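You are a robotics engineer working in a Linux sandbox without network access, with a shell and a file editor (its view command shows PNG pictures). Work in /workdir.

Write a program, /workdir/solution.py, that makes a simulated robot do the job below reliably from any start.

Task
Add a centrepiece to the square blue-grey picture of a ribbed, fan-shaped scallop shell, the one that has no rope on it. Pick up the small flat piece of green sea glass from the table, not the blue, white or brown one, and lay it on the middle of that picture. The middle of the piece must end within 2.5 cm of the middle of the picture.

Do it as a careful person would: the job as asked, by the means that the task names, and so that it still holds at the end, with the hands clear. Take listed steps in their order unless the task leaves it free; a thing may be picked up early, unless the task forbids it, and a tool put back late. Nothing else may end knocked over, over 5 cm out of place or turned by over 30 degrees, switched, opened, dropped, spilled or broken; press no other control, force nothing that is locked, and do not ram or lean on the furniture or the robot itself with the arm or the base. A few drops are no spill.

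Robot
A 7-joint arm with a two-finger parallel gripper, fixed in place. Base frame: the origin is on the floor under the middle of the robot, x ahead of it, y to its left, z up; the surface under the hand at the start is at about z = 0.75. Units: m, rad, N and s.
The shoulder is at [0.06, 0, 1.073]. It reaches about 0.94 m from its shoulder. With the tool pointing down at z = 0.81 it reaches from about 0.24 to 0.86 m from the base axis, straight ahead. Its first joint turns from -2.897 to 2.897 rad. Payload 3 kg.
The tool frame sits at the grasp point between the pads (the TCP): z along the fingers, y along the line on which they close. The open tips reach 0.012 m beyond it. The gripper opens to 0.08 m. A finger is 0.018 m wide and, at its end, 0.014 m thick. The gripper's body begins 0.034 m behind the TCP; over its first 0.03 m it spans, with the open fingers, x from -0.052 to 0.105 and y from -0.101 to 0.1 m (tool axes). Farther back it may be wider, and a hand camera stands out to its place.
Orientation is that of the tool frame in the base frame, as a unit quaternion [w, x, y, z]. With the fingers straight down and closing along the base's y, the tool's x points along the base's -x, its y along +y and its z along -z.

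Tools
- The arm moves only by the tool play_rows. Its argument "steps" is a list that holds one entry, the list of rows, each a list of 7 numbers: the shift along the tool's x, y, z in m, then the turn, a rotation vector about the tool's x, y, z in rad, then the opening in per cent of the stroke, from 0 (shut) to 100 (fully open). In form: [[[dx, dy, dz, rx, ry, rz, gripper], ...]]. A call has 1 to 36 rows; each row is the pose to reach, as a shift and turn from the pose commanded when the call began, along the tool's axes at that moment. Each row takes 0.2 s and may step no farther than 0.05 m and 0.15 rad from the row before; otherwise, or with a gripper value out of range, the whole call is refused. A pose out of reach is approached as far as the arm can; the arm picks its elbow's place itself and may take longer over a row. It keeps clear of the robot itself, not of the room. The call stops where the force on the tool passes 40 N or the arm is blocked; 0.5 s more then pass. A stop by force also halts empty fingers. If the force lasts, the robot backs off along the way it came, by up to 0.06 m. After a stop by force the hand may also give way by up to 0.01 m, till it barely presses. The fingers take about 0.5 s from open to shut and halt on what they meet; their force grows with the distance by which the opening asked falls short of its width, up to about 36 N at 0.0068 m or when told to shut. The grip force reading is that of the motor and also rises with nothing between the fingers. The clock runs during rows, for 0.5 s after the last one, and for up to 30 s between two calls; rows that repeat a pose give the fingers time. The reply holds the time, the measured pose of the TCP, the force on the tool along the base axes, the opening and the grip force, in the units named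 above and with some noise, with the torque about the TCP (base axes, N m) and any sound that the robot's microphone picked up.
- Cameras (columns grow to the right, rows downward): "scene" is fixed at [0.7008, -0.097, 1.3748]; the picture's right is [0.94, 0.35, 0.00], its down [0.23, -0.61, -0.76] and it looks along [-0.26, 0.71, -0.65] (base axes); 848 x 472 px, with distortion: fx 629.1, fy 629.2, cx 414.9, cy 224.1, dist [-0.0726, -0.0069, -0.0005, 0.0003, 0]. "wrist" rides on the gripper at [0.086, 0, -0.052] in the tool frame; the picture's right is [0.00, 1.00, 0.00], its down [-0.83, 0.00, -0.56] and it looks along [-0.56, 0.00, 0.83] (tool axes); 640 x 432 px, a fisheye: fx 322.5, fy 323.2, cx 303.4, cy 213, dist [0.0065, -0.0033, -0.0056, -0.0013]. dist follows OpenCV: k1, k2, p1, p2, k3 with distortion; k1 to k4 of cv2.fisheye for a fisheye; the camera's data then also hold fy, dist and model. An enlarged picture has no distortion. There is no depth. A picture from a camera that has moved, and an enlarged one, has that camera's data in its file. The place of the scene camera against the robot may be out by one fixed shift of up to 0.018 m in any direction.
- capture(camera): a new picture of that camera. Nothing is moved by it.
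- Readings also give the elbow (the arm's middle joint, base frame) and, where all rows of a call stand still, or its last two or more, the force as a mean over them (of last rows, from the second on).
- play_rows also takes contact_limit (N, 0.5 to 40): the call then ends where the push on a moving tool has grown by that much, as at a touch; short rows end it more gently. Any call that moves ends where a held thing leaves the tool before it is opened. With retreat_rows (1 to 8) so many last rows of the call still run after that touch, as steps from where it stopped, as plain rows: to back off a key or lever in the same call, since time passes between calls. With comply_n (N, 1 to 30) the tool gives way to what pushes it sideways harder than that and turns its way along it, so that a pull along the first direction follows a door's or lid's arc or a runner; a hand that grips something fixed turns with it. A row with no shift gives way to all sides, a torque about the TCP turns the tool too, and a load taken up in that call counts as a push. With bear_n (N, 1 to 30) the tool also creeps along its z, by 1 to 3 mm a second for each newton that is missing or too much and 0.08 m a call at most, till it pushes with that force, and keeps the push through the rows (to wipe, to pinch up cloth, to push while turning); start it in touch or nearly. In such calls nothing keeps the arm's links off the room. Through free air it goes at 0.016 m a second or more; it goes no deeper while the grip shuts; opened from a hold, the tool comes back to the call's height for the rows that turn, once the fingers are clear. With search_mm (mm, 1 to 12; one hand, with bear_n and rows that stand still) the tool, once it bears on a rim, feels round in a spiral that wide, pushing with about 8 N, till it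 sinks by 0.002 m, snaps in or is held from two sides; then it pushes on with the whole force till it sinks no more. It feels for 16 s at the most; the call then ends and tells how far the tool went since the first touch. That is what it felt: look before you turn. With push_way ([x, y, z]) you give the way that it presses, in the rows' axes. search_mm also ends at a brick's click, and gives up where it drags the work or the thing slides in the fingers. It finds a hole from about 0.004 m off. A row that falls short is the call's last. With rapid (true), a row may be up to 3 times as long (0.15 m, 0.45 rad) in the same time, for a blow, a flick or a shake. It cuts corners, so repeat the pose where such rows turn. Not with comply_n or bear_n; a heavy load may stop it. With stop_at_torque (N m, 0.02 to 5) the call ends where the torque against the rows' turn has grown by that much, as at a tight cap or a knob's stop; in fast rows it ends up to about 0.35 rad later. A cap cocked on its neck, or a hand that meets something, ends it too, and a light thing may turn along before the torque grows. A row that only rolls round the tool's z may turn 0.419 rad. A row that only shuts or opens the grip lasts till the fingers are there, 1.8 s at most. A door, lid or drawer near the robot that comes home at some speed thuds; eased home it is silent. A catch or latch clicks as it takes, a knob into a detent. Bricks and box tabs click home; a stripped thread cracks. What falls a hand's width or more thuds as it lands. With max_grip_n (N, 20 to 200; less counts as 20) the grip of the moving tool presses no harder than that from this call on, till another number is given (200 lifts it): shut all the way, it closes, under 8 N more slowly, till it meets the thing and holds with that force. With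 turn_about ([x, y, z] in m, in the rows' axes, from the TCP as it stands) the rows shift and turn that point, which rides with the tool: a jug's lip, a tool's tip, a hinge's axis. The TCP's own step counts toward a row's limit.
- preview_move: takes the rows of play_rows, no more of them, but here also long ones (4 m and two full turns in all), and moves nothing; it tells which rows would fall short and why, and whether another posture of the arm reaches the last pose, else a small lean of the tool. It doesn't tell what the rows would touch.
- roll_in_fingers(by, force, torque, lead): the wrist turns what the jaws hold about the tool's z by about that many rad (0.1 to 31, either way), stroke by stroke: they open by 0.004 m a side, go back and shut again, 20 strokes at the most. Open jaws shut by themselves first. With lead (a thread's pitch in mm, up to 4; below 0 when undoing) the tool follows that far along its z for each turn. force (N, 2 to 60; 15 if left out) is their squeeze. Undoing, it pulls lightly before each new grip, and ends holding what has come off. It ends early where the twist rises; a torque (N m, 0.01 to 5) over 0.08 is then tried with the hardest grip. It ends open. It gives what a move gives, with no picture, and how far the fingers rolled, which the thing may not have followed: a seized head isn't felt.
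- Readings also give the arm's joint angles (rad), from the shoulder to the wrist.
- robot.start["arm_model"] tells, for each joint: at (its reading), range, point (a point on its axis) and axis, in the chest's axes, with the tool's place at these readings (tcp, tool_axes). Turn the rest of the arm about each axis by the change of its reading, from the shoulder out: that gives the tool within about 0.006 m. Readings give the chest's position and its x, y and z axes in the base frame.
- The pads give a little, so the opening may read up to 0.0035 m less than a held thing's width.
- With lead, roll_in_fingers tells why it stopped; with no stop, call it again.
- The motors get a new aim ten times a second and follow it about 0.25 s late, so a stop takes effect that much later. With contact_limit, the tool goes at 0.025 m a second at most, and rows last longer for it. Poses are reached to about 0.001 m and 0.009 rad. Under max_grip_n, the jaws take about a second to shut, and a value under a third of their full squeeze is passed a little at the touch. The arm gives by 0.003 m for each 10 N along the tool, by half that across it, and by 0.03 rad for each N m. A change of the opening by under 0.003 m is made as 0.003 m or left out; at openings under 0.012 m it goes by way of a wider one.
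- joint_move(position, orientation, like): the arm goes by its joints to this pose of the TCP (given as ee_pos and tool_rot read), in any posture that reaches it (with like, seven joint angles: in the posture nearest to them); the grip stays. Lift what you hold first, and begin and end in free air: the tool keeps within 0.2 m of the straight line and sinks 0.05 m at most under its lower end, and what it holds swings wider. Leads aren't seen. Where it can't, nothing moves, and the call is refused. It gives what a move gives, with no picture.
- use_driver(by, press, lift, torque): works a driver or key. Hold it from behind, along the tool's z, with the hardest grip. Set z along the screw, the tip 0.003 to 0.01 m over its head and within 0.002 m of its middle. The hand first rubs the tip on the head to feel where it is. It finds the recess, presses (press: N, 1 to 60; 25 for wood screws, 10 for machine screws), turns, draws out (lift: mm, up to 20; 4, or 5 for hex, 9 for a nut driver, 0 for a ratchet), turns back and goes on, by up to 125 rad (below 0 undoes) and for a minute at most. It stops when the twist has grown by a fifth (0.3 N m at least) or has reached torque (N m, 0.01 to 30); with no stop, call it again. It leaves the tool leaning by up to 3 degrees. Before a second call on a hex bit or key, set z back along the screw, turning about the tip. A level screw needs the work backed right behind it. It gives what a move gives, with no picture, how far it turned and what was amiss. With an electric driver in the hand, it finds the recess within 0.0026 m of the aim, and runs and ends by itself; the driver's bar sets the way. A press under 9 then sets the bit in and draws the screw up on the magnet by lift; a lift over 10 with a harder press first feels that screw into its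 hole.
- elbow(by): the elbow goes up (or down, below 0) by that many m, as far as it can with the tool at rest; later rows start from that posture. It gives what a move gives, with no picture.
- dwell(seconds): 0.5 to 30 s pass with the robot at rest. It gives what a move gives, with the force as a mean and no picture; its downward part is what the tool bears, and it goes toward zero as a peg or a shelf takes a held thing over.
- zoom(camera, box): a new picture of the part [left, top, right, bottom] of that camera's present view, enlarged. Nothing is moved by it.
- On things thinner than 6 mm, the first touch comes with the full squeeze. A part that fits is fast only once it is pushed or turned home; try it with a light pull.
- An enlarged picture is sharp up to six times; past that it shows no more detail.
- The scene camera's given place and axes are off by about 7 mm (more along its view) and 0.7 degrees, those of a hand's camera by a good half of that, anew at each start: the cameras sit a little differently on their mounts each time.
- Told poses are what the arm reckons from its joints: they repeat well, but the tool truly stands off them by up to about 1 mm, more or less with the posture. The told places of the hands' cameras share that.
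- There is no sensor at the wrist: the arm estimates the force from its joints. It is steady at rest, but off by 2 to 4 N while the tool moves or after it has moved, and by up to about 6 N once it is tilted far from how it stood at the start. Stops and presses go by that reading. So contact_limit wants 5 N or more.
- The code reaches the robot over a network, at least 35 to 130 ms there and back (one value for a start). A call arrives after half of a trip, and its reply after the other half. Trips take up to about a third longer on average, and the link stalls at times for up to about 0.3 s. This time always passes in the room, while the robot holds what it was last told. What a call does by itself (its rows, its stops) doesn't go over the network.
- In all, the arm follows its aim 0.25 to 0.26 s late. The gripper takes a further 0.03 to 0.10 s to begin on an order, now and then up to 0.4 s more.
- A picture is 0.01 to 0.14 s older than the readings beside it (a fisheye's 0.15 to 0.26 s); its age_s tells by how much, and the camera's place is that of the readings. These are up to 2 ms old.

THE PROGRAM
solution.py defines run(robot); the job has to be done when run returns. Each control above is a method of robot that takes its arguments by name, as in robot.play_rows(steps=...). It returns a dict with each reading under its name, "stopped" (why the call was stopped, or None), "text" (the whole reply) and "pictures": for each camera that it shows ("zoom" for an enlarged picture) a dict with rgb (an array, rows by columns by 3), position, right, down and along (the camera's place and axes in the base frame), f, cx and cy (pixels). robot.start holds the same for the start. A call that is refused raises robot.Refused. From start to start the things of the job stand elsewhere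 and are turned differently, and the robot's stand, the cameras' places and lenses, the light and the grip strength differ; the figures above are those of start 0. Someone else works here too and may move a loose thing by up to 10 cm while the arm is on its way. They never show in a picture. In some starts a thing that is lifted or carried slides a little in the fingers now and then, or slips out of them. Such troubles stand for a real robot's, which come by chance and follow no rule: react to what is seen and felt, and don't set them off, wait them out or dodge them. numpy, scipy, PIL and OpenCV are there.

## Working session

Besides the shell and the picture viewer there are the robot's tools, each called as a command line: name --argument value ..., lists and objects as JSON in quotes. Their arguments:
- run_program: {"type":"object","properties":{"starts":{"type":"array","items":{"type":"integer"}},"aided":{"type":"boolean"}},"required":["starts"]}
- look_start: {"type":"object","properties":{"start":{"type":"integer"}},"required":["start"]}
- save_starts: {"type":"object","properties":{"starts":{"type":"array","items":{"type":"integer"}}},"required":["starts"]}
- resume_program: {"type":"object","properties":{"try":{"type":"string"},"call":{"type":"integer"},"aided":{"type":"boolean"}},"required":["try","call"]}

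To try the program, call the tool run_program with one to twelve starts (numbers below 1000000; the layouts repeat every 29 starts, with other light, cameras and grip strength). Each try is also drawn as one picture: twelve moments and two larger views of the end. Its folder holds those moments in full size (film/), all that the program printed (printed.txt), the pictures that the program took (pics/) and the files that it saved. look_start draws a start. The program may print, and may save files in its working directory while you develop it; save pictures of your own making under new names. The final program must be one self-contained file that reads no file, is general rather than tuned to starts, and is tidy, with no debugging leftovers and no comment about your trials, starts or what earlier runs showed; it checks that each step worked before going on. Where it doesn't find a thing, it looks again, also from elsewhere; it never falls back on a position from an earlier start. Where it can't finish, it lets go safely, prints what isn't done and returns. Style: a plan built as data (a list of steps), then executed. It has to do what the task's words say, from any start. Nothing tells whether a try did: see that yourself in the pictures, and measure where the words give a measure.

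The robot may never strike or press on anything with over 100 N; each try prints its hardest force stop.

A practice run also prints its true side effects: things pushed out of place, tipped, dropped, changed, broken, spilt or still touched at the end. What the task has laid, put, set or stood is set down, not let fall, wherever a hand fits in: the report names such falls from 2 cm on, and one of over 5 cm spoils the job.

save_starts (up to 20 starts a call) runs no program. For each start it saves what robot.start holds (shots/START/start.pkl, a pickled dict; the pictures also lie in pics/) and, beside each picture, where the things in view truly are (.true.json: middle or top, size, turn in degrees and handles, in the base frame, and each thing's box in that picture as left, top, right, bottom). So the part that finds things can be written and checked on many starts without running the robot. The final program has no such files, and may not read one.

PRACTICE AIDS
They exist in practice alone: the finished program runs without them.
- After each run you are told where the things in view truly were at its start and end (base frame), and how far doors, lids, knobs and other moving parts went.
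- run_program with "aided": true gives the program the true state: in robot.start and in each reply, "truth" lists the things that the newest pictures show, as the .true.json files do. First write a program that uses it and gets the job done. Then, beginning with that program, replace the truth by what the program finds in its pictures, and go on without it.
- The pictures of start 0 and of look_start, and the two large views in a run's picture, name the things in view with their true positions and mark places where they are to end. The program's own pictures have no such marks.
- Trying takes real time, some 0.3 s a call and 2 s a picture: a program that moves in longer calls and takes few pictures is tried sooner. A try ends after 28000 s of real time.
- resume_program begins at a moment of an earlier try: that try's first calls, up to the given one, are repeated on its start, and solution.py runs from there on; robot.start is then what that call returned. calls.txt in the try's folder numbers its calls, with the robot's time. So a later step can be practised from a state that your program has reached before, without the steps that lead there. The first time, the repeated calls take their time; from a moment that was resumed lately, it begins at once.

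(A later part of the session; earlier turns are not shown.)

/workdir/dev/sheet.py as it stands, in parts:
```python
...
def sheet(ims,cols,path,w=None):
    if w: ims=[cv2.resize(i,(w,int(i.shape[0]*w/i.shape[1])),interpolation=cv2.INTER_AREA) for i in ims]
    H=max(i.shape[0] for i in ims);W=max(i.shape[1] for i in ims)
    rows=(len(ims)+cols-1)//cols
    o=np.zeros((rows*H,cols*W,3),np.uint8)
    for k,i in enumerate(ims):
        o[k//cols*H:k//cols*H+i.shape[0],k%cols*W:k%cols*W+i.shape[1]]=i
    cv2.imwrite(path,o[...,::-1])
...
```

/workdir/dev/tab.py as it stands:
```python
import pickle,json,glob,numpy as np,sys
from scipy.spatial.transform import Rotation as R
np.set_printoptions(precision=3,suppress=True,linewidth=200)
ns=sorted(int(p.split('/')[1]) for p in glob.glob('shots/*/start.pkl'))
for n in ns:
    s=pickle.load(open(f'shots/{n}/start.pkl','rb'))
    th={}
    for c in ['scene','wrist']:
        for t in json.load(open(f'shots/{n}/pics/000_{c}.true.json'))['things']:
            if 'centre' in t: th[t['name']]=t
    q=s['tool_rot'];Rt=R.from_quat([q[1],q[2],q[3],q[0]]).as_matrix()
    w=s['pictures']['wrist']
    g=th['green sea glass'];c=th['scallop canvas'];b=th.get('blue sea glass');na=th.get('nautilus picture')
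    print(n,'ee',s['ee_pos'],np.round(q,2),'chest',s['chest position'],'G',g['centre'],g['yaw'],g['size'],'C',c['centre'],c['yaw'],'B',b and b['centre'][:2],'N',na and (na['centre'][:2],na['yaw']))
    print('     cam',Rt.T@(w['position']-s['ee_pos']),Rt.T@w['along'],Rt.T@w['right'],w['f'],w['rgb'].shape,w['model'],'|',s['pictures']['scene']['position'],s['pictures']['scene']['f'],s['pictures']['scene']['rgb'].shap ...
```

View /workdir/dev/scene_12.png

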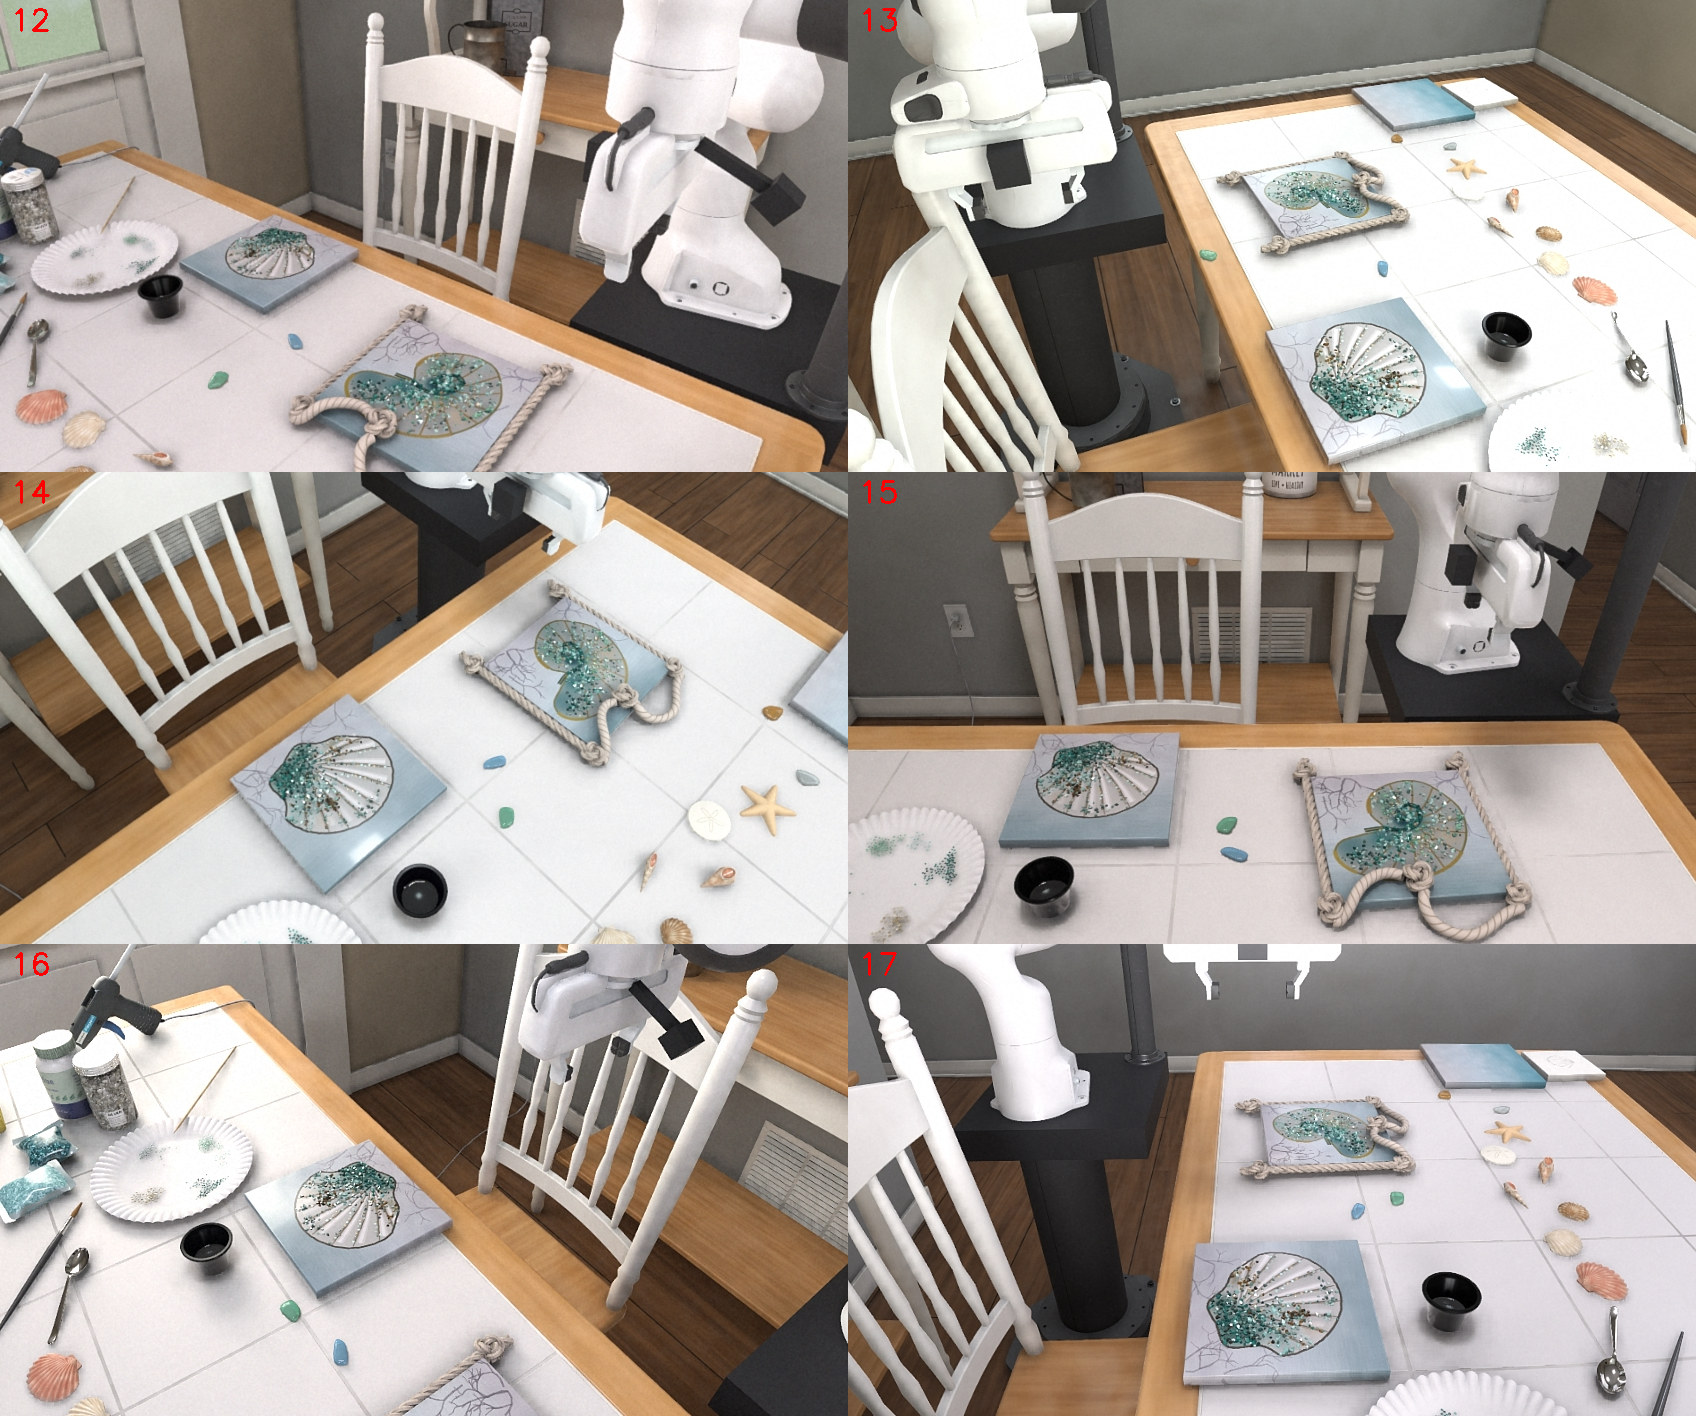

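```bash
cd /workdir; cat shots/3/pics/000_scene.true.json; echo; sed -i "s/if 'centre' in t: th\[t\['name'\]\]=t/if 'centre' in t: th[t['name']]=t\n            elif 'top' in t and t['name'] not in th: th[t['name']]=dict(t,centre=t['top'])/" dev/tab.py; python3 dev/tab.py
```

```text
{"time_s": 0.0, "things": [{"name": "green sea glass", "centre": [0.451, 0.543, 0.753], "size": [0.031, 0.022, 0.006], "yaw": 155.0, "tilt": 0, "foot_top_z": [0.75, 0.756], "box": [339, 366, 364, 380]}, {"name": "scallop canvas", "top": [0.612, 0.384, 0.767], "size": [0.174, 0.174], "yaw": -180.0}, {"name": "rope knot", "centre": [0.227, 0.559, 0.78], "size": [0.031, 0.034, 0.025], "yaw": 180.0, "tilt": 3, "foot_top_z": [0.767, 0.793], "box": [528, 341, 558, 370]}, {"name": "hanging rope", "centre": [0.179, 0.603, 0.76], "corners": [[0.224, 0.576, 0.775], [0.223, 0.599, 0.765], [0.113, 0.591, 0.758], [0.113, 0.591, 0.758]], "top_z": 0.775, "box": [544, 366, 647, 414]}, {"name": "nautilus picture", "centre": [0.221, 0.459, 0.761], "size": [0.251, 0.271, 0.024], "yaw": -177.0, "tilt": 0, "foot_top_z": [0.749, 0.773], "box": [420, 243, 654, 403]}, {"name": "hanging rope", "centre": [0.288, 0.572, 0.772], "corners": [[0.25, 0.551, 0.776], [0.324, 0.599, 0.759], [0.32, 0.6, 0.758], [0.243, 0.556, 0.777]], "top_z": 0.778, "box": [464, 349, 531, 407]}, {"name": "brown sea glass", "centre": [0.064, 0.726, 0.753], "size": [0.034, 0.024, 0.006], "yaw": -39.0, "tilt": 0, "foot_top_z": [0.75, 0.756], "box": [721, 468, 750, 481]}, {"name": "sand dollar", "centre": [0.285, 0.75, 0.754], "size": [0.058, 0.057, 0.008], "yaw": 180.0, "tilt": 0, "foot_top_z": [0.75, 0.758]}, {"name": "dried starfish", "centre": [0.207, 0.794, 0.755], "size": [0.075, 0.079, 0.01], "yaw": -170.0, "tilt": 0, "foot_top_z": [0.75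, 0.76]}, {"name": "white sea glass", "centre": [0.129, 0.814, 0.753], "size": [0.033, 0.022, 0.006], "yaw": -86.0, "tilt": 0, "foot_top_z": [0.75, 0.756]}, {"name": "blue sea glass", "centre": [0.431, 0.5, 0.753], "size": [0.033, 0.021, 0.006], "yaw": 180.0, "tilt": 0, "foot_top_z": [0.75, 0.756], "box": [354, 339, 381, 353]}]}
0 ee [0.3873, 0.404, 1.0084] [0. 0. 1. 0.] chest [0.0, 0.0, 1.073] G [0.476, 0.559, 0.753] 137.0 [0.031, 0.022, 0.006] C [0.662, 0.384, 0.761] -180.0 B [0.481, 0.5] N ([0.271, 0.459], -177.0)
     cam [ 0.086  0.    -0.052] [-0.563  0.001  0.827] [ 0.     1.    -0.001] 322.5 (432, 640, 3) fisheye | [ 0.701 -0.097  1.375] 629.1 (472, 848, 3)
1 ee [0.386, 0.3389, 1.021] [0. 0. 1. 0.] chest [-0.0, -0.0, 1.0729] G [0.459, 0.46, 0.753] -112.0 [0.031, 0.022, 0.006] C [0.612, 0.434, 0.761] -180.0 B [0.431, 0.55] N ([0.221, 0.509], -177.0)
     cam [ 0.086 -0.    -0.052] [-0.563 -0.     0.827] [-0.001  1.    -0.   ] 322.5 (432, 640, 3) fisheye | [0.671 0.019 1.481] 629.1 (472, 848, 3)
2 ee [0.3813, 0.3438, 1.0265] [0. 0. 1. 0.] chest [-0.0002, -0.0001, 1.0729] G [0.468, 0.45, 0.753] -134.0 [0.031, 0.022, 0.006] C [0.612, 0.435, 0.761] -180.0 B [0.431, 0.55] N ([0.221, 0.509], -177.0)
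     cam [ 0.087  0.    -0.052] [-0.564  0.001  0.826] [ 0.001  1.    -0.   ] 322.5 (432, 640, 3) fisheye | [1.032 0.18  1.304] 629.1 (472, 848, 3)
3 ee [0.1104, 0.5322, 1.0482] [0. 0. 1. 0.] chest [0.0, -0.0001, 1.073] G [0.451, 0.543, 0.753] 155.0 [0.031, 0.022, 0.006] C [0.612, 0.384, 0.767] -180.0 B [0.431, 0.5] N ([0.221, 0.459], -177.0)
     cam [ 0.086 -0.    -0.052] [-0.561 -0.001  0.828] [0.    1.    0.001] 322.5 (432, 640, 3) fisheye | [0.415 1.053 1.318] 629.1 (472, 848, 3)
4 ee [0.4966, 0.0803, 0.9917] [-0.  0.  1.  0.] chest [-0.0, -0.0001, 1.0731] G [0.211, 0.266, 0.753] -121.0 [0.031, 0.022, 0.006] C [0.562, 0.384, 0.761] -180.0 B None N None
     cam [ 0.086  0.    -0.052] [-0.564  0.001  0.826] [ 0.  1. -0.] 322.5 (432, 640, 3) fisheye | [-0.023  0.807  1.423] 629.1 (472, 848, 3)
5 ee [0.4271, 0.2983, 0.9722] [ 0. -0.  1.  0.] chest [-0.0001, 0.0, 1.073] G [0.42, 0.599, 0.753] 155.0 [0.031, 0.022, 0.006] C [0.612, 0.435, 0.761] -180.0 B [0.431, 0.55] N ([0.221, 0.509], -177.0)
     cam [ 0.086 -0.    -0.052] [-0.562  0.001  0.828] [-0.     1.    -0.002] 322.5 (432, 640, 3) fisheye | [1.262 0.673 1.569] 629.1 (472, 848, 3)
6 ee [0.4495, 0.1402, 0.966] [-0.  0.  1.  0.] chest [-0.0002, -0.0001, 1.0729] G [0.414, 0.393, 0.753] -145.0 [0.031, 0.022, 0.006] C [0.612, 0.385, 0.761] -180.0 B [0.431, 0.5] N None
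     cam [ 0.087  0.    -0.053] [-0.563 -0.     0.826] [0.001 1.    0.001] 322.5 (432, 640, 3) fisheye | [0.751 0.896 1.269] 629.1 (472, 848, 3)
7 ee [0.1648, 0.393, 0.9464] [0. 0. 1. 0.] chest [0.0, 0.0, 1.073] G [0.456, 0.413, 0.753] 176.0 [0.031, 0.022, 0.006] C [0.612, 0.384, 0.767] -180.0 B [0.431, 0.5] N ([0.221, 0.459], -177.0)
     cam [ 0.086  0.    -0.052] [-0.563 -0.001  0.827] [-0.     1.     0.001] 322.5 (432, 640, 3) fisheye | [ 0.456 -0.273  1.32 ] 629.1 (472, 848, 3)
8 ee [0.3721, 0.1399, 1.0519] [0. 0. 1. 0.] chest [0.0001, -0.0, 1.0731] G [0.456, 0.614, 0.753] -151.0 [0.031, 0.022, 0.006] C [0.612, 0.384, 0.761] -180.0 B None N None
     cam [ 0.086 -0.    -0.052] [-0.562 -0.     0.827] [-0.001  1.    -0.001] 322.5 (432, 640, 3) fisheye | [0.045 0.598 1.45 ] 629.1 (472, 848, 3)
9 ee [0.3356, 0.3358, 0.9554] [0. 0. 1. 0.] chest [0.0001, -0.0, 1.073] G [0.383, 0.53, 0.753] -78.0 [0.031, 0.022, 0.006] C [0.612, 0.385, 0.761] -180.0 B [0.431, 0.5] N ([0.221, 0.459], -177.0)
     cam [ 0.086 -0.    -0.053] [-0.562 -0.     0.827] [0.001 1.    0.001] 322.5 (432, 640, 3) fisheye | [0.591 0.889 1.408] 629.1 (472, 848, 3)
10 ee [0.5202, 0.1959, 0.9868] [0. 0. 1. 0.] chest [-0.0, 0.0001, 1.0728] G [0.357, 0.273, 0.753] -14.0 [0.031, 0.022, 0.006] C [0.662, 0.384, 0.761] -180.0 B [0.481, 0.5] N ([0.271, 0.459], -177.0)
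     cam [ 0.086  0.    -0.052] [-0.563  0.001  0.827] [ 0.002  1.    -0.   ] 322.5 (432, 640, 3) fisheye | [0.92  0.678 1.433] 496.5 (472, 848, 3)
11 ee [0.4851, -0.0065, 0.9605] [0. 0. 1. 0.] chest [0.0, -0.0001, 1.0731] G [0.434, 0.45, 0.753] -177.0 [0.031, 0.022, 0.006] C [0.612, 0.385, 0.767] -180.0 B None N None
     cam [ 0.086 -0.    -0.053] [-0.563 -0.001  0.827] [0.001 1.    0.002] 322.5 (432, 640, 3) fisheye | [1.022 0.439 1.427] 561.5 (472, 848, 3)
12 ee [0.0241, 0.45, 1.0302] [0. 0. 1. 0.] chest [-0.0001, -0.0, 1.073] G [0.45, 0.612, 0.753] 92.0 [0.031, 0.022, 0.006] C [0.612, 0.384, 0.767] -180.0 B None N ([0.221, 0.459], -177.0)
     cam [ 0.087 -0.    -0.052] [-0.562  0.001  0.827] [ 0.     1.    -0.001] 322.5 (432, 640, 3) fisheye | [-0.106  0.936  1.292] 629.1 (472, 848, 3)
13 ee [0.4843, 0.027, 1.0124] [0. 0. 1. 0.] chest [0.0, -0.0001, 1.0728] G [0.313, 0.256, 0.753] -153.0 [0.031, 0.022, 0.006] C [0.612, 0.384, 0.767] -180.0 B None N None
     cam [ 0.086  0.    -0.052] [-0.562  0.002  0.827] [ 0.003  1.    -0.001] 322.5 (432, 640, 3) fisheye | [1.066 0.068 1.359] 629.1 (472, 848, 3)
14 ee [0.2957, 0.3965, 0.9624] [0. 0. 1. 0.] chest [-0.0, 0.0, 1.0731] G [0.529, 0.614, 0.753] 21.0 [0.031, 0.022, 0.006] C [0.662, 0.435, 0.761] -180.0 B [0.481, 0.55] N ([0.271, 0.509], -177.0)
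     cam [ 0.087 -0.001 -0.052] [-0.562  0.002  0.827] [ 0.001  1.    -0.001] 322.5 (432, 640, 3) fisheye | [0.81  0.762 1.468] 596.7 (472, 848, 3)
15 ee [0.134, 0.3555, 0.995] [ 0. -0.  1.  0.] chest [0.0001, -0.0, 1.0731] G [0.439, 0.452, 0.753] -144.0 [0.031, 0.022, 0.006] C [0.612, 0.385, 0.767] -180.0 B [0.431, 0.5] N ([0.221, 0.459], -177.0)
     cam [ 0.086  0.    -0.052] [-0.563 -0.001  0.827] [-0.002  1.    -0.001] 322.5 (432, 640, 3) fisheye | [0.418 0.988 1.328] 629.1 (472, 848, 3)
16 ee [0.435, 0.2148, 1.0103] [0. 0. 1. 0.] chest [0.0002, 0.0001, 1.073] G [0.511, 0.569, 0.753] 164.0 [0.031, 0.022, 0.006] C [0.612, 0.435, 0.761] -180.0 B [0.431, 0.55] N ([0.221, 0.509], -177.0)
     cam [ 0.086  0.    -0.052] [-0.563 -0.     0.826] [0.001 1.    0.001] 322.5 (432, 640, 3) fisheye | [0.08  0.688 1.362] 629.1 (472, 848, 3)
17 ee [0.3842, 0.4072, 1.0491] [0. 0. 1. 0.] chest [0.0, 0.0, 1.0728] G [0.403, 0.609, 0.753] -32.0 [0.031, 0.022, 0.006] C [0.612, 0.434, 0.761] -180.0 B [0.431, 0.55] N ([0.221, 0.509], -177.0)
     cam [ 0.087 -0.    -0.052] [-0.562  0.     0.827] [0. 1. 0.] 322.5 (432, 640, 3) fisheye | [1.092 0.412 1.242] 604.8 (472, 848, 3)
18 ee [0.5148, 0.0286, 1.0211] [0. 0. 1. 0.] chest [0.0002, -0.0001, 1.073] G [0.324, 0.321, 0.753] -40.0 [0.031, 0.022, 0.006] C [0.612, 0.435, 0.767] -180.0 B None N None
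     cam [ 0.087 -0.    -0.052] [-0.562 -0.001  0.827] [-0.     1.     0.002] 322.5 (432, 640, 3) fisheye | [1.007 0.223 1.483] 586.5 (472, 848, 3)
19 ee [0.4904, 0.0233, 0.9776] [-0.  0.  1.  0.] chest [-0.0, -0.0, 1.0729] G [0.454, 0.575, 0.753] 94.0 [0.031, 0.022, 0.006] C [0.662, 0.385, 0.767] -180.0 B None N None
     cam [ 0.087  0.    -0.052] [-0.563 -0.001  0.826] [-0.     1.     0.001] 322.5 (432, 640, 3) fisheye | [0.055 0.472 1.485] 629.1 (472, 848, 3)
```

```bash
cd /workdir; cat > dev/geo.py <<'E'
import numpy as np,cv2,pickle,json
def project(pic,P):
    P=np.asarray(P,float)-pic['position']
    x,y,z=P@np.asarray(pic['right']),P@np.asarray(pic['down']),P@np.asarray(pic['along'])
    k=pic.get('dist');model=pic.get('model')
    if model=='fisheye':
        r=np.hypot(x,y)+1e-12;t=np.arctan2(r,z);t2=t*t
        d=t*(1+t2*(k[0]+t2*(k[1]+t2*(k[2]+t2*k[3]))))
        a,b=d*x/r,d*y/r;ok=t<1.1
    else:
        zz=np.maximum(z,1e-3);a,b=x/zz,y/zz;r2=a*a+b*b;ok=(z>0.02)&(r2<1.5)
        if k is not None:
            g=1+r2*(k[0]+r2*(k[1]+r2*k[4]))
            a,b=a*g+2*k[2]*a*b+k[3]*(r2+2*a*a),b*g+k[2]*(r2+2*b*b)+2*k[3]*a*b
    return pic['f']*a+pic['cx'],pic.get('fy',pic['f'])*b+pic['cy'],ok
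def top(pic,c,half,z,res):
    n=int(round(2*half/res));g=(np.arange(n)-(n-1)/2)*res
    X,Y=np.meshgrid(c[0]+g,c[1]-g)
    u,v,ok=project(pic,np.dstack([X,Y,np.full_like(X,z)]))
    u[~ok]=-10
    return cv2.remap(np.asarray(pic['rgb']),u.astype(np.float32),v.astype(np.float32),cv2.INTER_LINEAR)
def load(n):
    s=pickle.load(open(f'shots/{n}/start.pkl','rb'));th={}
    for c in ['scene','wrist']:
        for t in json.load(open(f'shots/{n}/pics/000_{c}.true.json'))['things']:
            if 'centre' in t: th[t['name']]=t
            elif 'top' in t and t['name'] not in th: th[t['name']]=dict(t,centre=t['top'])
    return s,th
E
cat > dev/t1.py <<'E'
import sys;sys.path.insert(0,'dev')
from geo import *;from sheet import sheet
ims=[];gs=[]
for n in range(20):
    s,th=load(n)
    w=s['pictures']['wrist'];print(n,w['cx'],w['cy'],w['fy'],w['dist'],s['pictures']['scene']['cx'],s['pictures']['scene']['cy'])
    ims.append(top(s['pictures']['scene'],th['scallop canvas']['centre'],0.15,0.767,0.001))
    for c in ['scene','wrist']:
        g=top(s['pictures'][c],th['green sea glass']['centre'],0.04,0.754,0.0005);cv2.drawMarker(g,(80,80),(255,0,0),0,8);gs.append(g)
sheet(ims,5,'dev/a.png');sheet(gs,10,'dev/b.png')
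E
python3 dev/t1.py
```

```text
0 303.4 213.0 323.2 [ 0.0065 -0.0033 -0.0056 -0.0013] 414.9 224.1
1 303.4 213.0 323.2 [ 0.0065 -0.0033 -0.0056 -0.0013] 414.9 224.1
2 303.4 213.0 323.2 [ 0.0065 -0.0033 -0.0056 -0.0013] 414.9 224.1
3 303.4 213.0 323.2 [ 0.0065 -0.0033 -0.0056 -0.0013] 414.9 224.1
4 303.4 213.0 323.2 [ 0.0065 -0.0033 -0.0056 -0.0013] 414.9 224.1
5 303.4 213.0 323.2 [ 0.0065 -0.0033 -0.0056 -0.0013] 414.9 224.1
6 303.4 213.0 323.2 [ 0.0065 -0.0033 -0.0056 -0.0013] 414.9 224.1
7 303.4 213.0 323.2 [ 0.0065 -0.0033 -0.0056 -0.0013] 414.9 224.1
8 303.4 213.0 323.2 [ 0.0065 -0.0033 -0.0056 -0.0013] 414.9 224.1
9 303.4 213.0 323.2 [ 0.0065 -0.0033 -0.0056 -0.0013] 414.9 224.1
10 303.4 213.0 323.2 [ 0.0065 -0.0033 -0.0056 -0.0013] 414.9 224.1
11 303.4 213.0 323.2 [ 0.0065 -0.0033 -0.0056 -0.0013] 414.9 224.1
12 303.4 213.0 323.2 [ 0.0065 -0.0033 -0.0056 -0.0013] 414.9 224.1
13 303.4 213.0 323.2 [ 0.0065 -0.0033 -0.0056 -0.0013] 414.9 224.1
14 303.4 213.0 323.2 [ 0.0065 -0.0033 -0.0056 -0.0013] 414.9 224.1
15 303.4 213.0 323.2 [ 0.0065 -0.0033 -0.0056 -0.0013] 414.9 224.1
16 303.4 213.0 323.2 [ 0.0065 -0.0033 -0.0056 -0.0013] 414.9 224.1
17 303.4 213.0 323.2 [ 0.0065 -0.0033 -0.0056 -0.0013] 414.9 224.1
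18 303.4 213.0 323.2 [ 0.0065 -0.0033 -0.0056 -0.0013] 414.9 224.1
19 303.4 213.0 323.2 [ 0.0065 -0.0033 -0.0056 -0.0013] 414.9 224.1
```

View /workdir/dev/a.png

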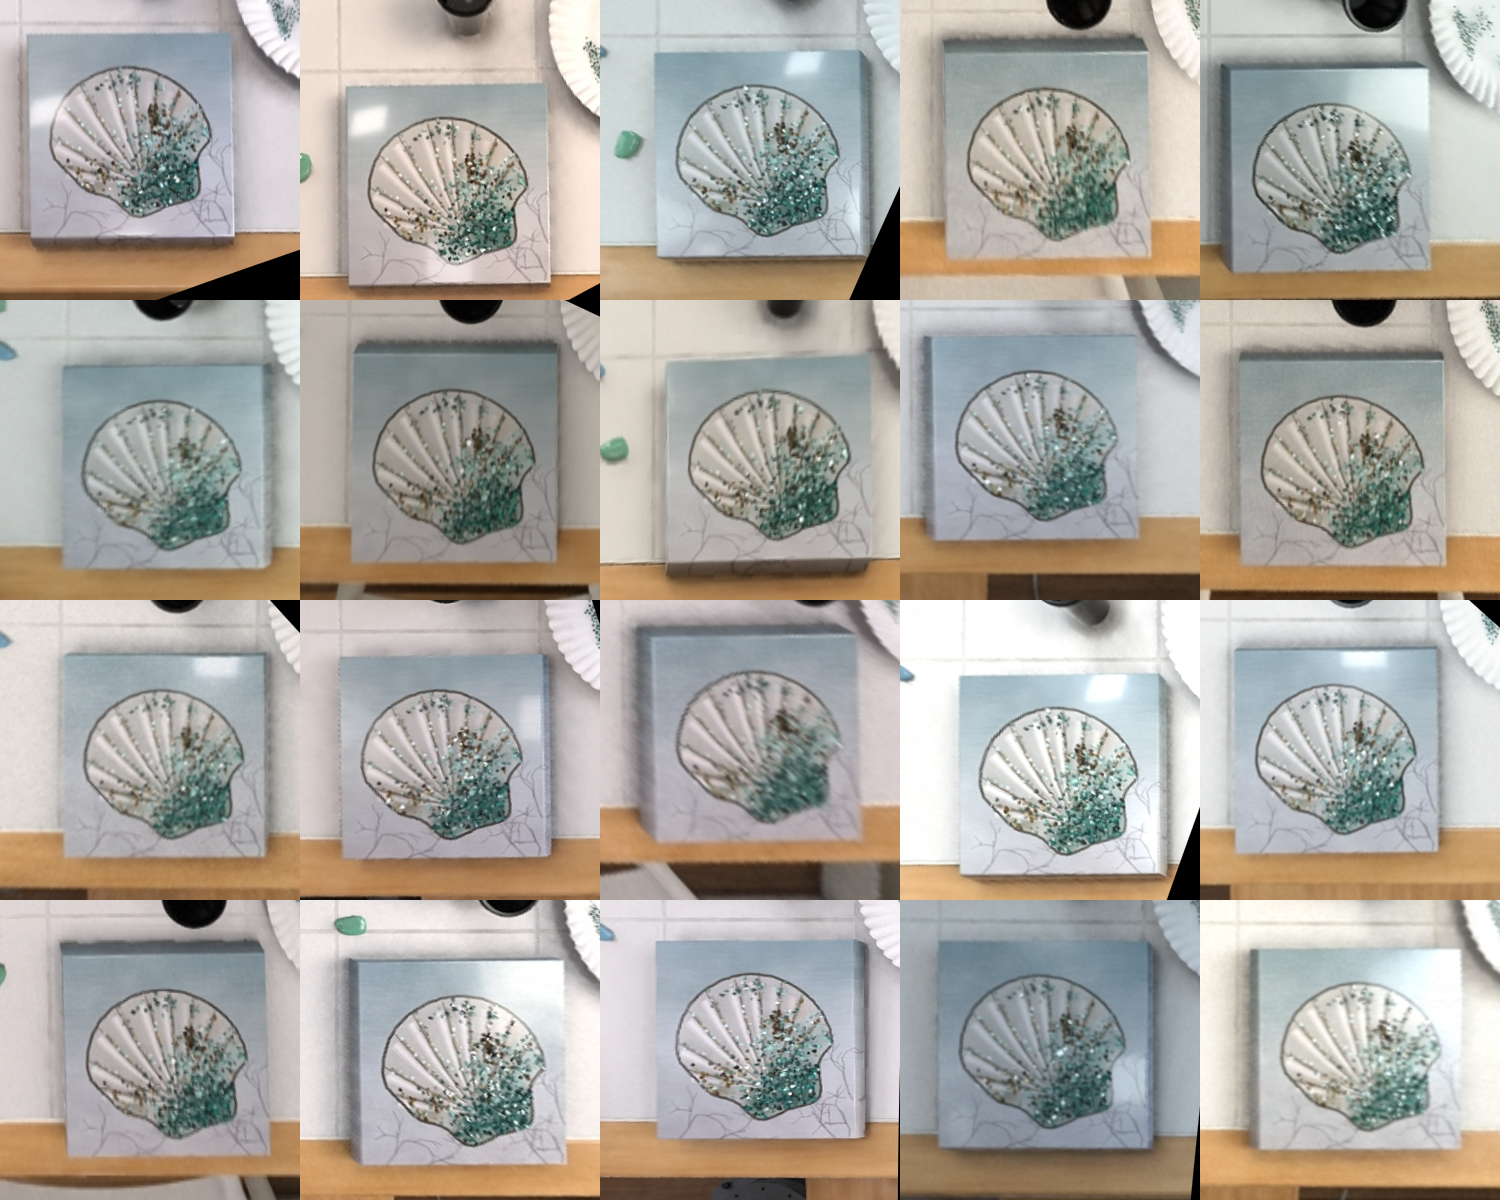

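View /workdir/dev/b.png

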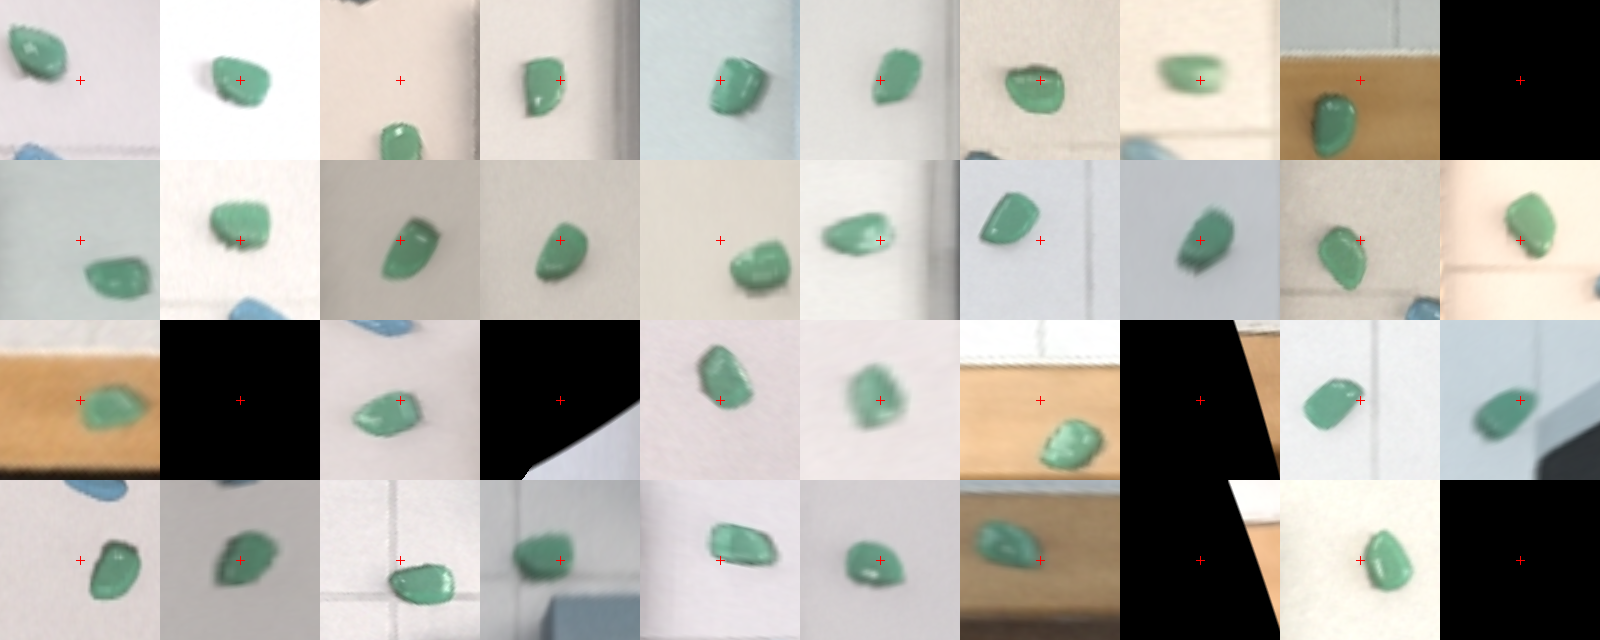

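```bash
cd /workdir; cat > solution.py <<'E'
import pickle
import numpy as np
from scipy.spatial.transform import Rotation as Rot

LOG=[]
def down(yaw):
    return Rot.from_euler('z',yaw)*Rot.from_quat([0,1,0,0])
class Arm:
    def __init__(s,robot):
        s.r=robot;s.last=robot.start;s.grip=100
    def pose(s):
        q=s.last['tool_rot'];return np.array(s.last['ee_pos']),Rot.from_quat([q[1],q[2],q[3],q[0]])
    def note(s,tag,rep):
        s.last=rep if 'ee_pos' in rep else s.last
        LOG.append((tag,dict(rep)))
        print(tag,rep['text'].replace('\n',' | ')[:600],list(rep.get('pictures',{})))
        return rep
    def move(s,p,yaw,grip=None,step=0.04,tag='move',**kw):
        if grip is not None:s.grip=grip
        p0,R0=s.pose();d=R0.inv().apply(np.array(p)-p0);w=(R0.inv()*down(yaw)).as_rotvec()
        n=int(max(1,np.ceil(np.linalg.norm(d)/step),np.ceil(np.linalg.norm(w)/0.14)))
        rows=[[*map(float,d*k/n),*map(float,w*k/n),s.grip] for k in range(1,n+1)]
        return s.note(tag,s.r.play_rows(steps=[rows+[rows[-1]]],**kw))
def find(rep,name):
    for t in rep['truth']:
        if t['name']==name: return t
def run(robot):
    a=Arm(robot)
    try:
        g=find(robot.start,'green sea glass');c=find(robot.start,'scallop canvas')
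        G=np.array(g['centre']);C=np.array(c.get('top',c.get('centre')))
        a.move([G[0],G[1],0.98],0,tag='over')
        a.note('cap',robot.capture(camera='wrist'))
        yaw=(np.radians(g['yaw'])+np.pi/2+0.5)%np.pi-np.pi/2-0.5
        a.move([G[0],G[1],0.86],0,tag='v0')
        a.move([G[0],G[1],0.86],1.2,tag='v1')
        a.move([G[0],G[1],0.86],yaw,tag='v2')
        g=find(a.last,'green sea glass');print(g);G=np.array(g['centre'])
        yaw=(np.radians(g['yaw'])+np.pi/2+0.5)%np.pi-np.pi/2-0.5
        a.move([G[0],G[1],0.80],yaw,grip=55,tag='pre')
        sc=robot.start['pictures']['scene']
        d=np.array([G[0],G[1],0.79])-sc['position'];u=sc['cx']+sc['f']*(d@sc['right'])/(d@sc['along']);v=sc['cy']+sc['f']*(d@sc['down'])/(d@sc['along'])
        box=[int(max(0,u-90)),int(max(0,v-70)),int(min(848,u+90)),int(min(472,v+60))]
        a.note('zoom',robot.zoom(camera='scene',box=box))
        a.move([G[0],G[1],0.755],yaw,tag='touch',step=0.01,contact_limit=6)
        z=a.pose()[0][2]
        a.move([G[0],G[1],0.763],yaw,tag='up')
        a.move([G[0],G[1],0.763],yaw,grip=0,tag='shut',max_grip_n=20)
        a.note('zoom',robot.zoom(camera='scene',box=box))
        a.move([G[0],G[1],0.815],yaw,tag='lift',step=0.02)
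        a.move([C[0],C[1],0.815],yaw,tag='carry',step=0.03)
        a.move([C[0],C[1],0.77],yaw,tag='set',step=0.01,contact_limit=6)
        p=a.pose()[0]
        a.move(p,yaw,grip=50,tag='open')
        a.move([C[0],C[1],0.88],yaw,tag='away')
    finally:
        pickle.dump(LOG,open('log.pkl','wb'))
E
```

```text
(no output)
```

run_program --starts '[0,4,2]' --aided true

```text
start 0: the program ran to its end; ended at 24 s after 16 calls; force stops 0; side effects: none; picture: runs/002_start0/film.png
truly, at the start (base frame, m): green sea glass middle [0.476, 0.559, 0.753], turned 137.0 degrees; scallop canvas top [0.662, 0.384, 0.767], turned -180.0 degrees; nautilus picture middle [0.271, 0.459, 0.761], turned -177.0 degrees; blue sea glass middle [0.481, 0.5, 0.753], turned 180.0 degrees; hanging rope middle [0.338, 0.572, 0.772]; rope knot middle [0.277, 0.559, 0.78], turned 180.0 degrees; hanging rope middle [0.229, 0.603, 0.76]; scallop canvas middle [0.662, 0.384, 0.761], turned -180.0 degrees; black cup middle [0.682, 0.566, 0.772], turned 180.0 degrees; auger shell middle [0.452, 0.734, 0.757], turned -160.0 degrees; sand dollar middle [0.335, 0.75, 0.754], turned 180.0 degrees
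truly, at the end (base frame, m): green sea glass middle [0.662, 0.384, 0.772], turned 137.0 degrees; scallop canvas top [0.662, 0.384, 0.767], turned -180.0 degrees; scallop canvas middle [0.662, 0.384, 0.761], turned -180.0 degrees; black cup middle [0.682, 0.566, 0.772], turned 180.0 degrees; blue sea glass middle [0.481, 0.5, 0.753], turned 180.0 degrees; paper plate middle [0.881, 0.548, 0.758], turned 180.0 degrees; teaspoon middle [0.735, 0.735, 0.757], turned -30.0 degrees; hanging rope middle [0.338, 0.572, 0.772]; white scallop shell middle [0.555, 0.76, 0.756], turned 150.0 degrees; pink scallop shell middle [0.63, 0.774, 0.756], turned -165.0 degrees; bamboo skewer middle [1.05, 0.429, 0.762], turned -124.0 degrees; black brush middle [0.802, 0.755, 0.755], turned -41.0 degrees; nautilus picture middle [0.271, 0.459, 0.761], turned -177.0 degrees; rope knot middle [0.277, 0.559, 0.78], turned 180.0 degrees; crushed glass jar lid middle [1.058, 0.583, 0.865], turned -172.0 degrees
has an f, cx and cy of its own ['zoom']
lift clock: 16.8 | ee_pos: [0.4758, 0.5581, 0.8149] | tool_rot: [0.0, 0.368, 0.93, 0.0] | wrist_force: [-1.8, -0.6, -0.7] | wrist_torque: [0.21, -0.24, 0.04] | opening: 0.02 | finger_force: 17.4 | joint angles: [1.028, 0.785, -0.115, 1.588, 0.117, 0.775, 1.616] | elbow: [0.2129, 0.2362, 1.239] | joints allow a turn about the tool's z of: [0.873, -5.76] | chest position: [0.0, 0.0, 1.073] | chest axes: [[1.0, 0.0, 0.0], [0.0, 1.0, 0.0], [0.0, 0.0, 1.0]] []
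carry clock: 19.4 | ee_pos: [0.6633, 0.3856, 0.8146] | tool_rot: [0.0, 0.364, 0.931, 0.0] | wrist_force: [-0.9, -0.5, 0.2] | wrist_torque: [0.12, -0.14, 0.04] | opening: 0.02 | finger_force: 17.2 | joint angles: [0.681, 0.846, -0.14, 1.477, 0.143, 0.827, 1.236] | elbow: [0.293, 0.1739, 1.221] | joints allow a turn about the tool's z of: [1.047, -5.411] | chest position: [0.0, 0.0, 1.073] | chest axes: [[1.0, -0.0001, 0.0], [0.0001, 1.0, 0.0], [0.0, 0.0, 1.0]] []
set clock: 21.8 | ee_pos: [0.6623, 0.3846, 0.7829] | tool_rot: [0.001, 0.363, 0.932, 0.002] | wrist_force: [-1.5, 0.7, 0.9] | wrist_torque: [-0.05, -0.28, 0.02] | opening: 0.0199 | finger_force: 21.3 | joint angles: [0.675, 0.901, -0.133, 1.471, 0.15, 0.775, 1.23] | elbow: [0.3001, 0.1779, 1.2048] | joints allow a turn about the tool's z of: [1.047, -5.411] | chest position: [0.0, 0.0, 1.073] | chest axes: [[1.0, 0.0, 0.0], [0.0, 1.0, 0.0], [0.0, 0.0, 1.0]] | stopped in row 5: the force on the tool changed by as much as was asked; the commanded pose now lies on the row's line, as far along as the  []
open clock: 22.8 | ee_pos: [0.6623, 0.3845, 0.7826] | tool_rot: [-0.002, 0.367, 0.93, -0.001] | wrist_force: [-1.2, 0.7, 0.1] | wrist_torque: [-0.1, -0.21, 0.0] | opening: 0.0398 | finger_force: 0.1 | joint angles: [0.675, 0.906, -0.133, 1.461, 0.152, 0.789, 1.237] | elbow: [0.3, 0.1779, 1.2039] | joints allow a turn about the tool's z of: [1.047, -5.411] | chest position: [0.0, 0.0, 1.073] | chest axes: [[1.0, 0.0, 0.0], [0.0, 1.0, 0.0], [0.0, 0.0, 1.0]] []
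away clock: 24.2 | ee_pos: [0.6614, 0.3839, 0.8805] | tool_rot: [-0.002, 0.367, 0.93, 0.0] | wrist_force: [-0.1, 0.1, -0.6] | wrist_torque: [0.03, -0.16, 0.01] | opening: 0.0398 | finger_force: 0.1 | joint angles: [0.688, 0.73, -0.15, 1.499, 0.129, 0.925, 1.25] | elbow: [0.2779, 0.1629, 1.2541] | joints allow a turn about the tool's z of: [1.047, -5.411] | chest position: [0.0, 0.0, 1.073] | chest axes: [[1.0, 0.0, 0.0], [0.0, 1.0, 0.0], [0.0, 0.0, 1.0]] []

start 4: the program ran to its end; ended at 24 s after 16 calls; force stops 0; side effects: none; picture: runs/002_start4/film.png
truly, at the start (base frame, m): green sea glass middle [0.211, 0.266, 0.753], turned -121.0 degrees; scallop canvas top [0.562, 0.384, 0.767], turned -180.0 degrees; scallop canvas middle [0.562, 0.384, 0.761], turned -180.0 degrees
truly, at the end (base frame, m): green sea glass middle [0.562, 0.383, 0.772], turned -122.0 degrees; scallop canvas top [0.562, 0.384, 0.767], turned -180.0 degrees; scallop canvas middle [0.562, 0.384, 0.761], turned -180.0 degrees; black cup middle [0.582, 0.566, 0.772], turned 180.0 degrees; blue sea glass middle [0.381, 0.5, 0.753], turned 180.0 degrees; paper plate middle [0.781, 0.548, 0.758], turned 180.0 degrees; teaspoon middle [0.635, 0.735, 0.757], turned -30.0 degrees; hanging rope middle [0.238, 0.572, 0.772]; bamboo skewer middle [0.95, 0.429, 0.762], turned -124.0 degrees; white scallop shell middle [0.455, 0.76, 0.756], turned 150.0 degrees; pink scallop shell middle [0.53, 0.774, 0.756], turned -165.0 degrees; black brush middle [0.702, 0.755, 0.755], turned -41.0 degrees; nautilus picture middle [0.171, 0.459, 0.761], turned -177.0 degrees; auger shell middle [0.352, 0.734, 0.757], turned -160.0 degrees; crushed glass jar lid middle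 [0.958, 0.583, 0.865], turned -172.0 degrees; crushed glass jar middle [0.958, 0.583, 0.809], turned -172.0 degrees
]
lift clock: 15.8 | ee_pos: [0.2115, 0.2648, 0.8147] | tool_rot: [0.0, -0.493, 0.87, 0.0] | wrist_force: [-1.1, 0.4, -1.0] | wrist_torque: [-0.02, -0.03, -0.03] | opening: 0.0196 | finger_force: 19.2 | joint angles: [0.524, -0.009, 0.536, 3.004, 0.033, 0.145, 0.0] | elbow: [0.098, 0.0709, 1.3901] | joints allow a turn about the tool's z of: [2.094, -3.665] | chest position: [-0.0001, -0.0002, 1.0731] | chest axes: [[1.0, 0.0, 0.0001], [0.0, 1.0, 0.0001], [-0.0001, -0.0001, 1.0]] []
carry clock: 19.2 | ee_pos: [0.5622, 0.3845, 0.8146] | tool_rot: [0.0, -0.493, 0.87, 0.001] | wrist_force: [-0.9, 0.5, -0.5] | wrist_torque: [-0.12, -0.04, 0.09] | opening: 0.0196 | finger_force: 19.9 | joint angles: [0.386, 0.642, 0.278, 1.883, -0.272, 0.651, -0.202] | elbow: [0.286, 0.1158, 1.278] | joints allow a turn about the tool's z of: [2.967, -3.84] | chest position: [-0.0, -0.0001, 1.0731] | chest axes: [[1.0, 0.0, 0.0], [0.0, 1.0, 0.0], [0.0, 0.0, 1.0]] []
set clock: 21.6 | ee_pos: [0.5622, 0.384, 0.7817] | tool_rot: [0.0, -0.493, 0.87, 0.001] | wrist_force: [-0.8, 1.5, -0.3] | wrist_torque: [-0.16, 0.07, 0.09] | opening: 0.0199 | finger_force: 19.7 | joint angles: [0.401, 0.712, 0.257, 1.864, -0.293, 0.602, -0.19] | elbow: [0.297, 0.123, 1.2599] | joints allow a turn about the tool's z of: [2.967, -3.84] | chest position: [-0.0, -0.0001, 1.0731] | chest axes: [[1.0, 0.0, 0.0], [0.0, 1.0, 0.0], [0.0, 0.0, 1.0]] | stopped in row 5: the force on the tool changed by as much as was asked; the commanded pose now lies on the row's line, as far along as th []
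open clock: 22.6 | ee_pos: [0.5614, 0.3848, 0.7818] | tool_rot: [0.0, -0.493, 0.87, -0.004] | wrist_force: [-0.7, 0.5, -0.5] | wrist_torque: [0.01, 0.01, 0.01] | opening: 0.0398 | finger_force: 0.2 | joint angles: [0.41, 0.709, 0.25, 1.866, -0.3, 0.604, -0.18] | elbow: [0.296, 0.1251, 1.261] | joints allow a turn about the tool's z of: [2.967, -3.84] | chest position: [-0.0, -0.0001, 1.0731] | chest axes: [[1.0, 0.0, 0.0], [0.0, 1.0, 0.0], [0.0, 0.0, 1.0]] []
away clock: 24.0 | ee_pos: [0.562, 0.3837, 0.8797] | tool_rot: [0.0, -0.493, 0.87, 0.001] | wrist_force: [0.1, 1.2, -0.3] | wrist_torque: [-0.24, -0.03, 0.01] | opening: 0.0398 | finger_force: 0.1 | joint angles: [0.356, 0.517, 0.316, 1.895, -0.222, 0.764, -0.236] | elbow: [0.261, 0.102, 1.3091] | joints allow a turn about the tool's z of: [2.967, -3.84] | chest position: [-0.0, -0.0001, 1.0731] | chest axes: [[1.0, 0.0, 0.0], [0.0, 1.0, 0.0], [0.0, 0.0, 1.0]] []

start 2: the program ran to its end; ended at 20 s after 16 calls; force stops 0; side effects: none; picture: runs/002_start2/film.png
truly, at the start (base frame, m): green sea glass middle [0.468, 0.45, 0.753], turned -134.0 degrees; scallop canvas top [0.612, 0.435, 0.767], turned -180.0 degrees; blue sea glass middle [0.431, 0.55, 0.753], turned -180.0 degrees; nautilus picture middle [0.221, 0.509, 0.761], turned -177.0 degrees; scallop canvas middle [0.612, 0.435, 0.761], turned -180.0 degrees; hanging rope middle [0.288, 0.622, 0.772]; rope knot middle [0.227, 0.609, 0.78], turned 180.0 degrees
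truly, at the end (base frame, m): green sea glass middle [0.612, 0.435, 0.772], turned -136.0 degrees; scallop canvas top [0.612, 0.434, 0.767], turned -180.0 degrees; scallop canvas middle [0.612, 0.434, 0.761], turned -180.0 degrees; black cup middle [0.632, 0.617, 0.772], turned -180.0 degrees; blue sea glass middle [0.431, 0.55, 0.753], turned -180.0 degrees; paper plate middle [0.831, 0.598, 0.758], turned -180.0 degrees; teaspoon middle [0.685, 0.785, 0.757], turned -30.0 degrees; hanging rope middle [0.288, 0.622, 0.772]; white scallop shell middle [0.505, 0.81, 0.756], turned 150.0 degrees; pink scallop shell middle [0.58, 0.825, 0.756], turned -165.0 degrees; bamboo skewer middle [1.0, 0.48, 0.762], turned -124.0 degrees; black brush middle [0.752, 0.805, 0.755], turned -41.0 degrees; nautilus picture middle [0.221, 0.509, 0.761], turned -177.0 degrees; auger shell middle [0.402, 0.784, 0.757], turned -160.0 degrees; crushed glass jar middle [1.007, 0.633, 0.809], turned -172.0 degrees
 | ee_pos: [0.4676, 0.4495, 0.8151] | tool_rot: [0.0, -0.39, 0.921, -0.002] | wrist_force: [0.9, -0.6, -0.5] | wrist_torque: [0.05, 0.13, -0.13] | opening: 0.0198 | finger_force: 17.8 | joint angles: [0.693, 0.567, 0.141, 1.991, -0.143, 0.593, 0.129] | elbow: [0.236, 0.1611, 1.2949] | joints allow a turn about the tool's z of: [2.618, -4.363] | chest position: [-0.0002, -0.0001, 1.0729] | chest axes: [[1.0, 0.0, 0.0], [0.0, 1.0, 0.0], [0.0, 0.0, 1.0]] []
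carry clock: 15.5 | ee_pos: [0.6126, 0.4353, 0.815] | tool_rot: [0.002, -0.392, 0.92, 0.001] | wrist_force: [1.4, 0.8, 0.3] | wrist_torque: [-0.08, 0.19, -0.15] | opening: 0.0198 | finger_force: 18.3 | joint angles: [0.564, 0.806, 0.126, 1.552, -0.126, 0.791, -0.066] | elbow: [0.2952, 0.161, 1.2329] | joints allow a turn about the tool's z of: [2.618, -4.014] | chest position: [-0.0002, -0.0001, 1.0729] | chest axes: [[1.0, -0.0001, 0.0], [0.0001, 1.0, 0.0], [0.0, 0.0, 1.0]] []
set clock: 17.8 | ee_pos: [0.6122, 0.4357, 0.7823] | tool_rot: [0.002, -0.392, 0.92, 0.001] | wrist_force: [0.6, -0.5, 2.0] | wrist_torque: [0.0, -0.01, -0.02] | opening: 0.0198 | finger_force: 18.3 | joint angles: [0.567, 0.869, 0.119, 1.532, -0.133, 0.745, -0.061] | elbow: [0.303, 0.166, 1.2151] | joints allow a turn about the tool's z of: [2.618, -4.014] | chest position: [-0.0002, -0.0001, 1.0729] | chest axes: [[1.0, 0.0, 0.0], [0.0, 1.0, 0.0], [0.0, 0.0, 1.0]] | stopped in row 5: the force on the tool changed by as much as was asked; the commanded pose now lies on the row's line, as far alon []
open clock: 18.7 | ee_pos: [0.6119, 0.4352, 0.7824] | tool_rot: [-0.001, -0.391, 0.92, -0.002] | wrist_force: [1.2, 0.4, 3.4] | wrist_torque: [-0.07, -0.04, -0.07] | opening: 0.0398 | finger_force: 0.2 | joint angles: [0.571, 0.869, 0.115, 1.529, -0.136, 0.754, -0.059] | elbow: [0.3021, 0.167, 1.214] | joints allow a turn about the tool's z of: [2.618, -4.014] | chest position: [-0.0002, -0.0001, 1.0729] | chest axes: [[1.0, 0.0, 0.0], [0.0, 1.0, 0.0], [0.0, 0.0, 1.0]] []
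away clock: 20.0 | ee_pos: [0.6122, 0.4343, 0.8795] | tool_rot: [-0.001, -0.388, 0.922, 0.001] | wrist_force: [0.6, -1.3, -0.2] | wrist_torque: [0.16, 0.19, -0.1] | opening: 0.0398 | finger_force: 0.1 | joint angles: [0.552, 0.695, 0.14, 1.56, -0.11, 0.897, -0.068] | elbow: [0.28, 0.1489, 1.2631] | joints allow a turn about the tool's z of: [2.618, -4.014] | chest position: [-0.0002, -0.0001, 1.0729] | chest axes: [[1.0, 0.0, 0.0], [0.0, 1.0, 0.0], [0.0, 0.0, 1.0]] []
```

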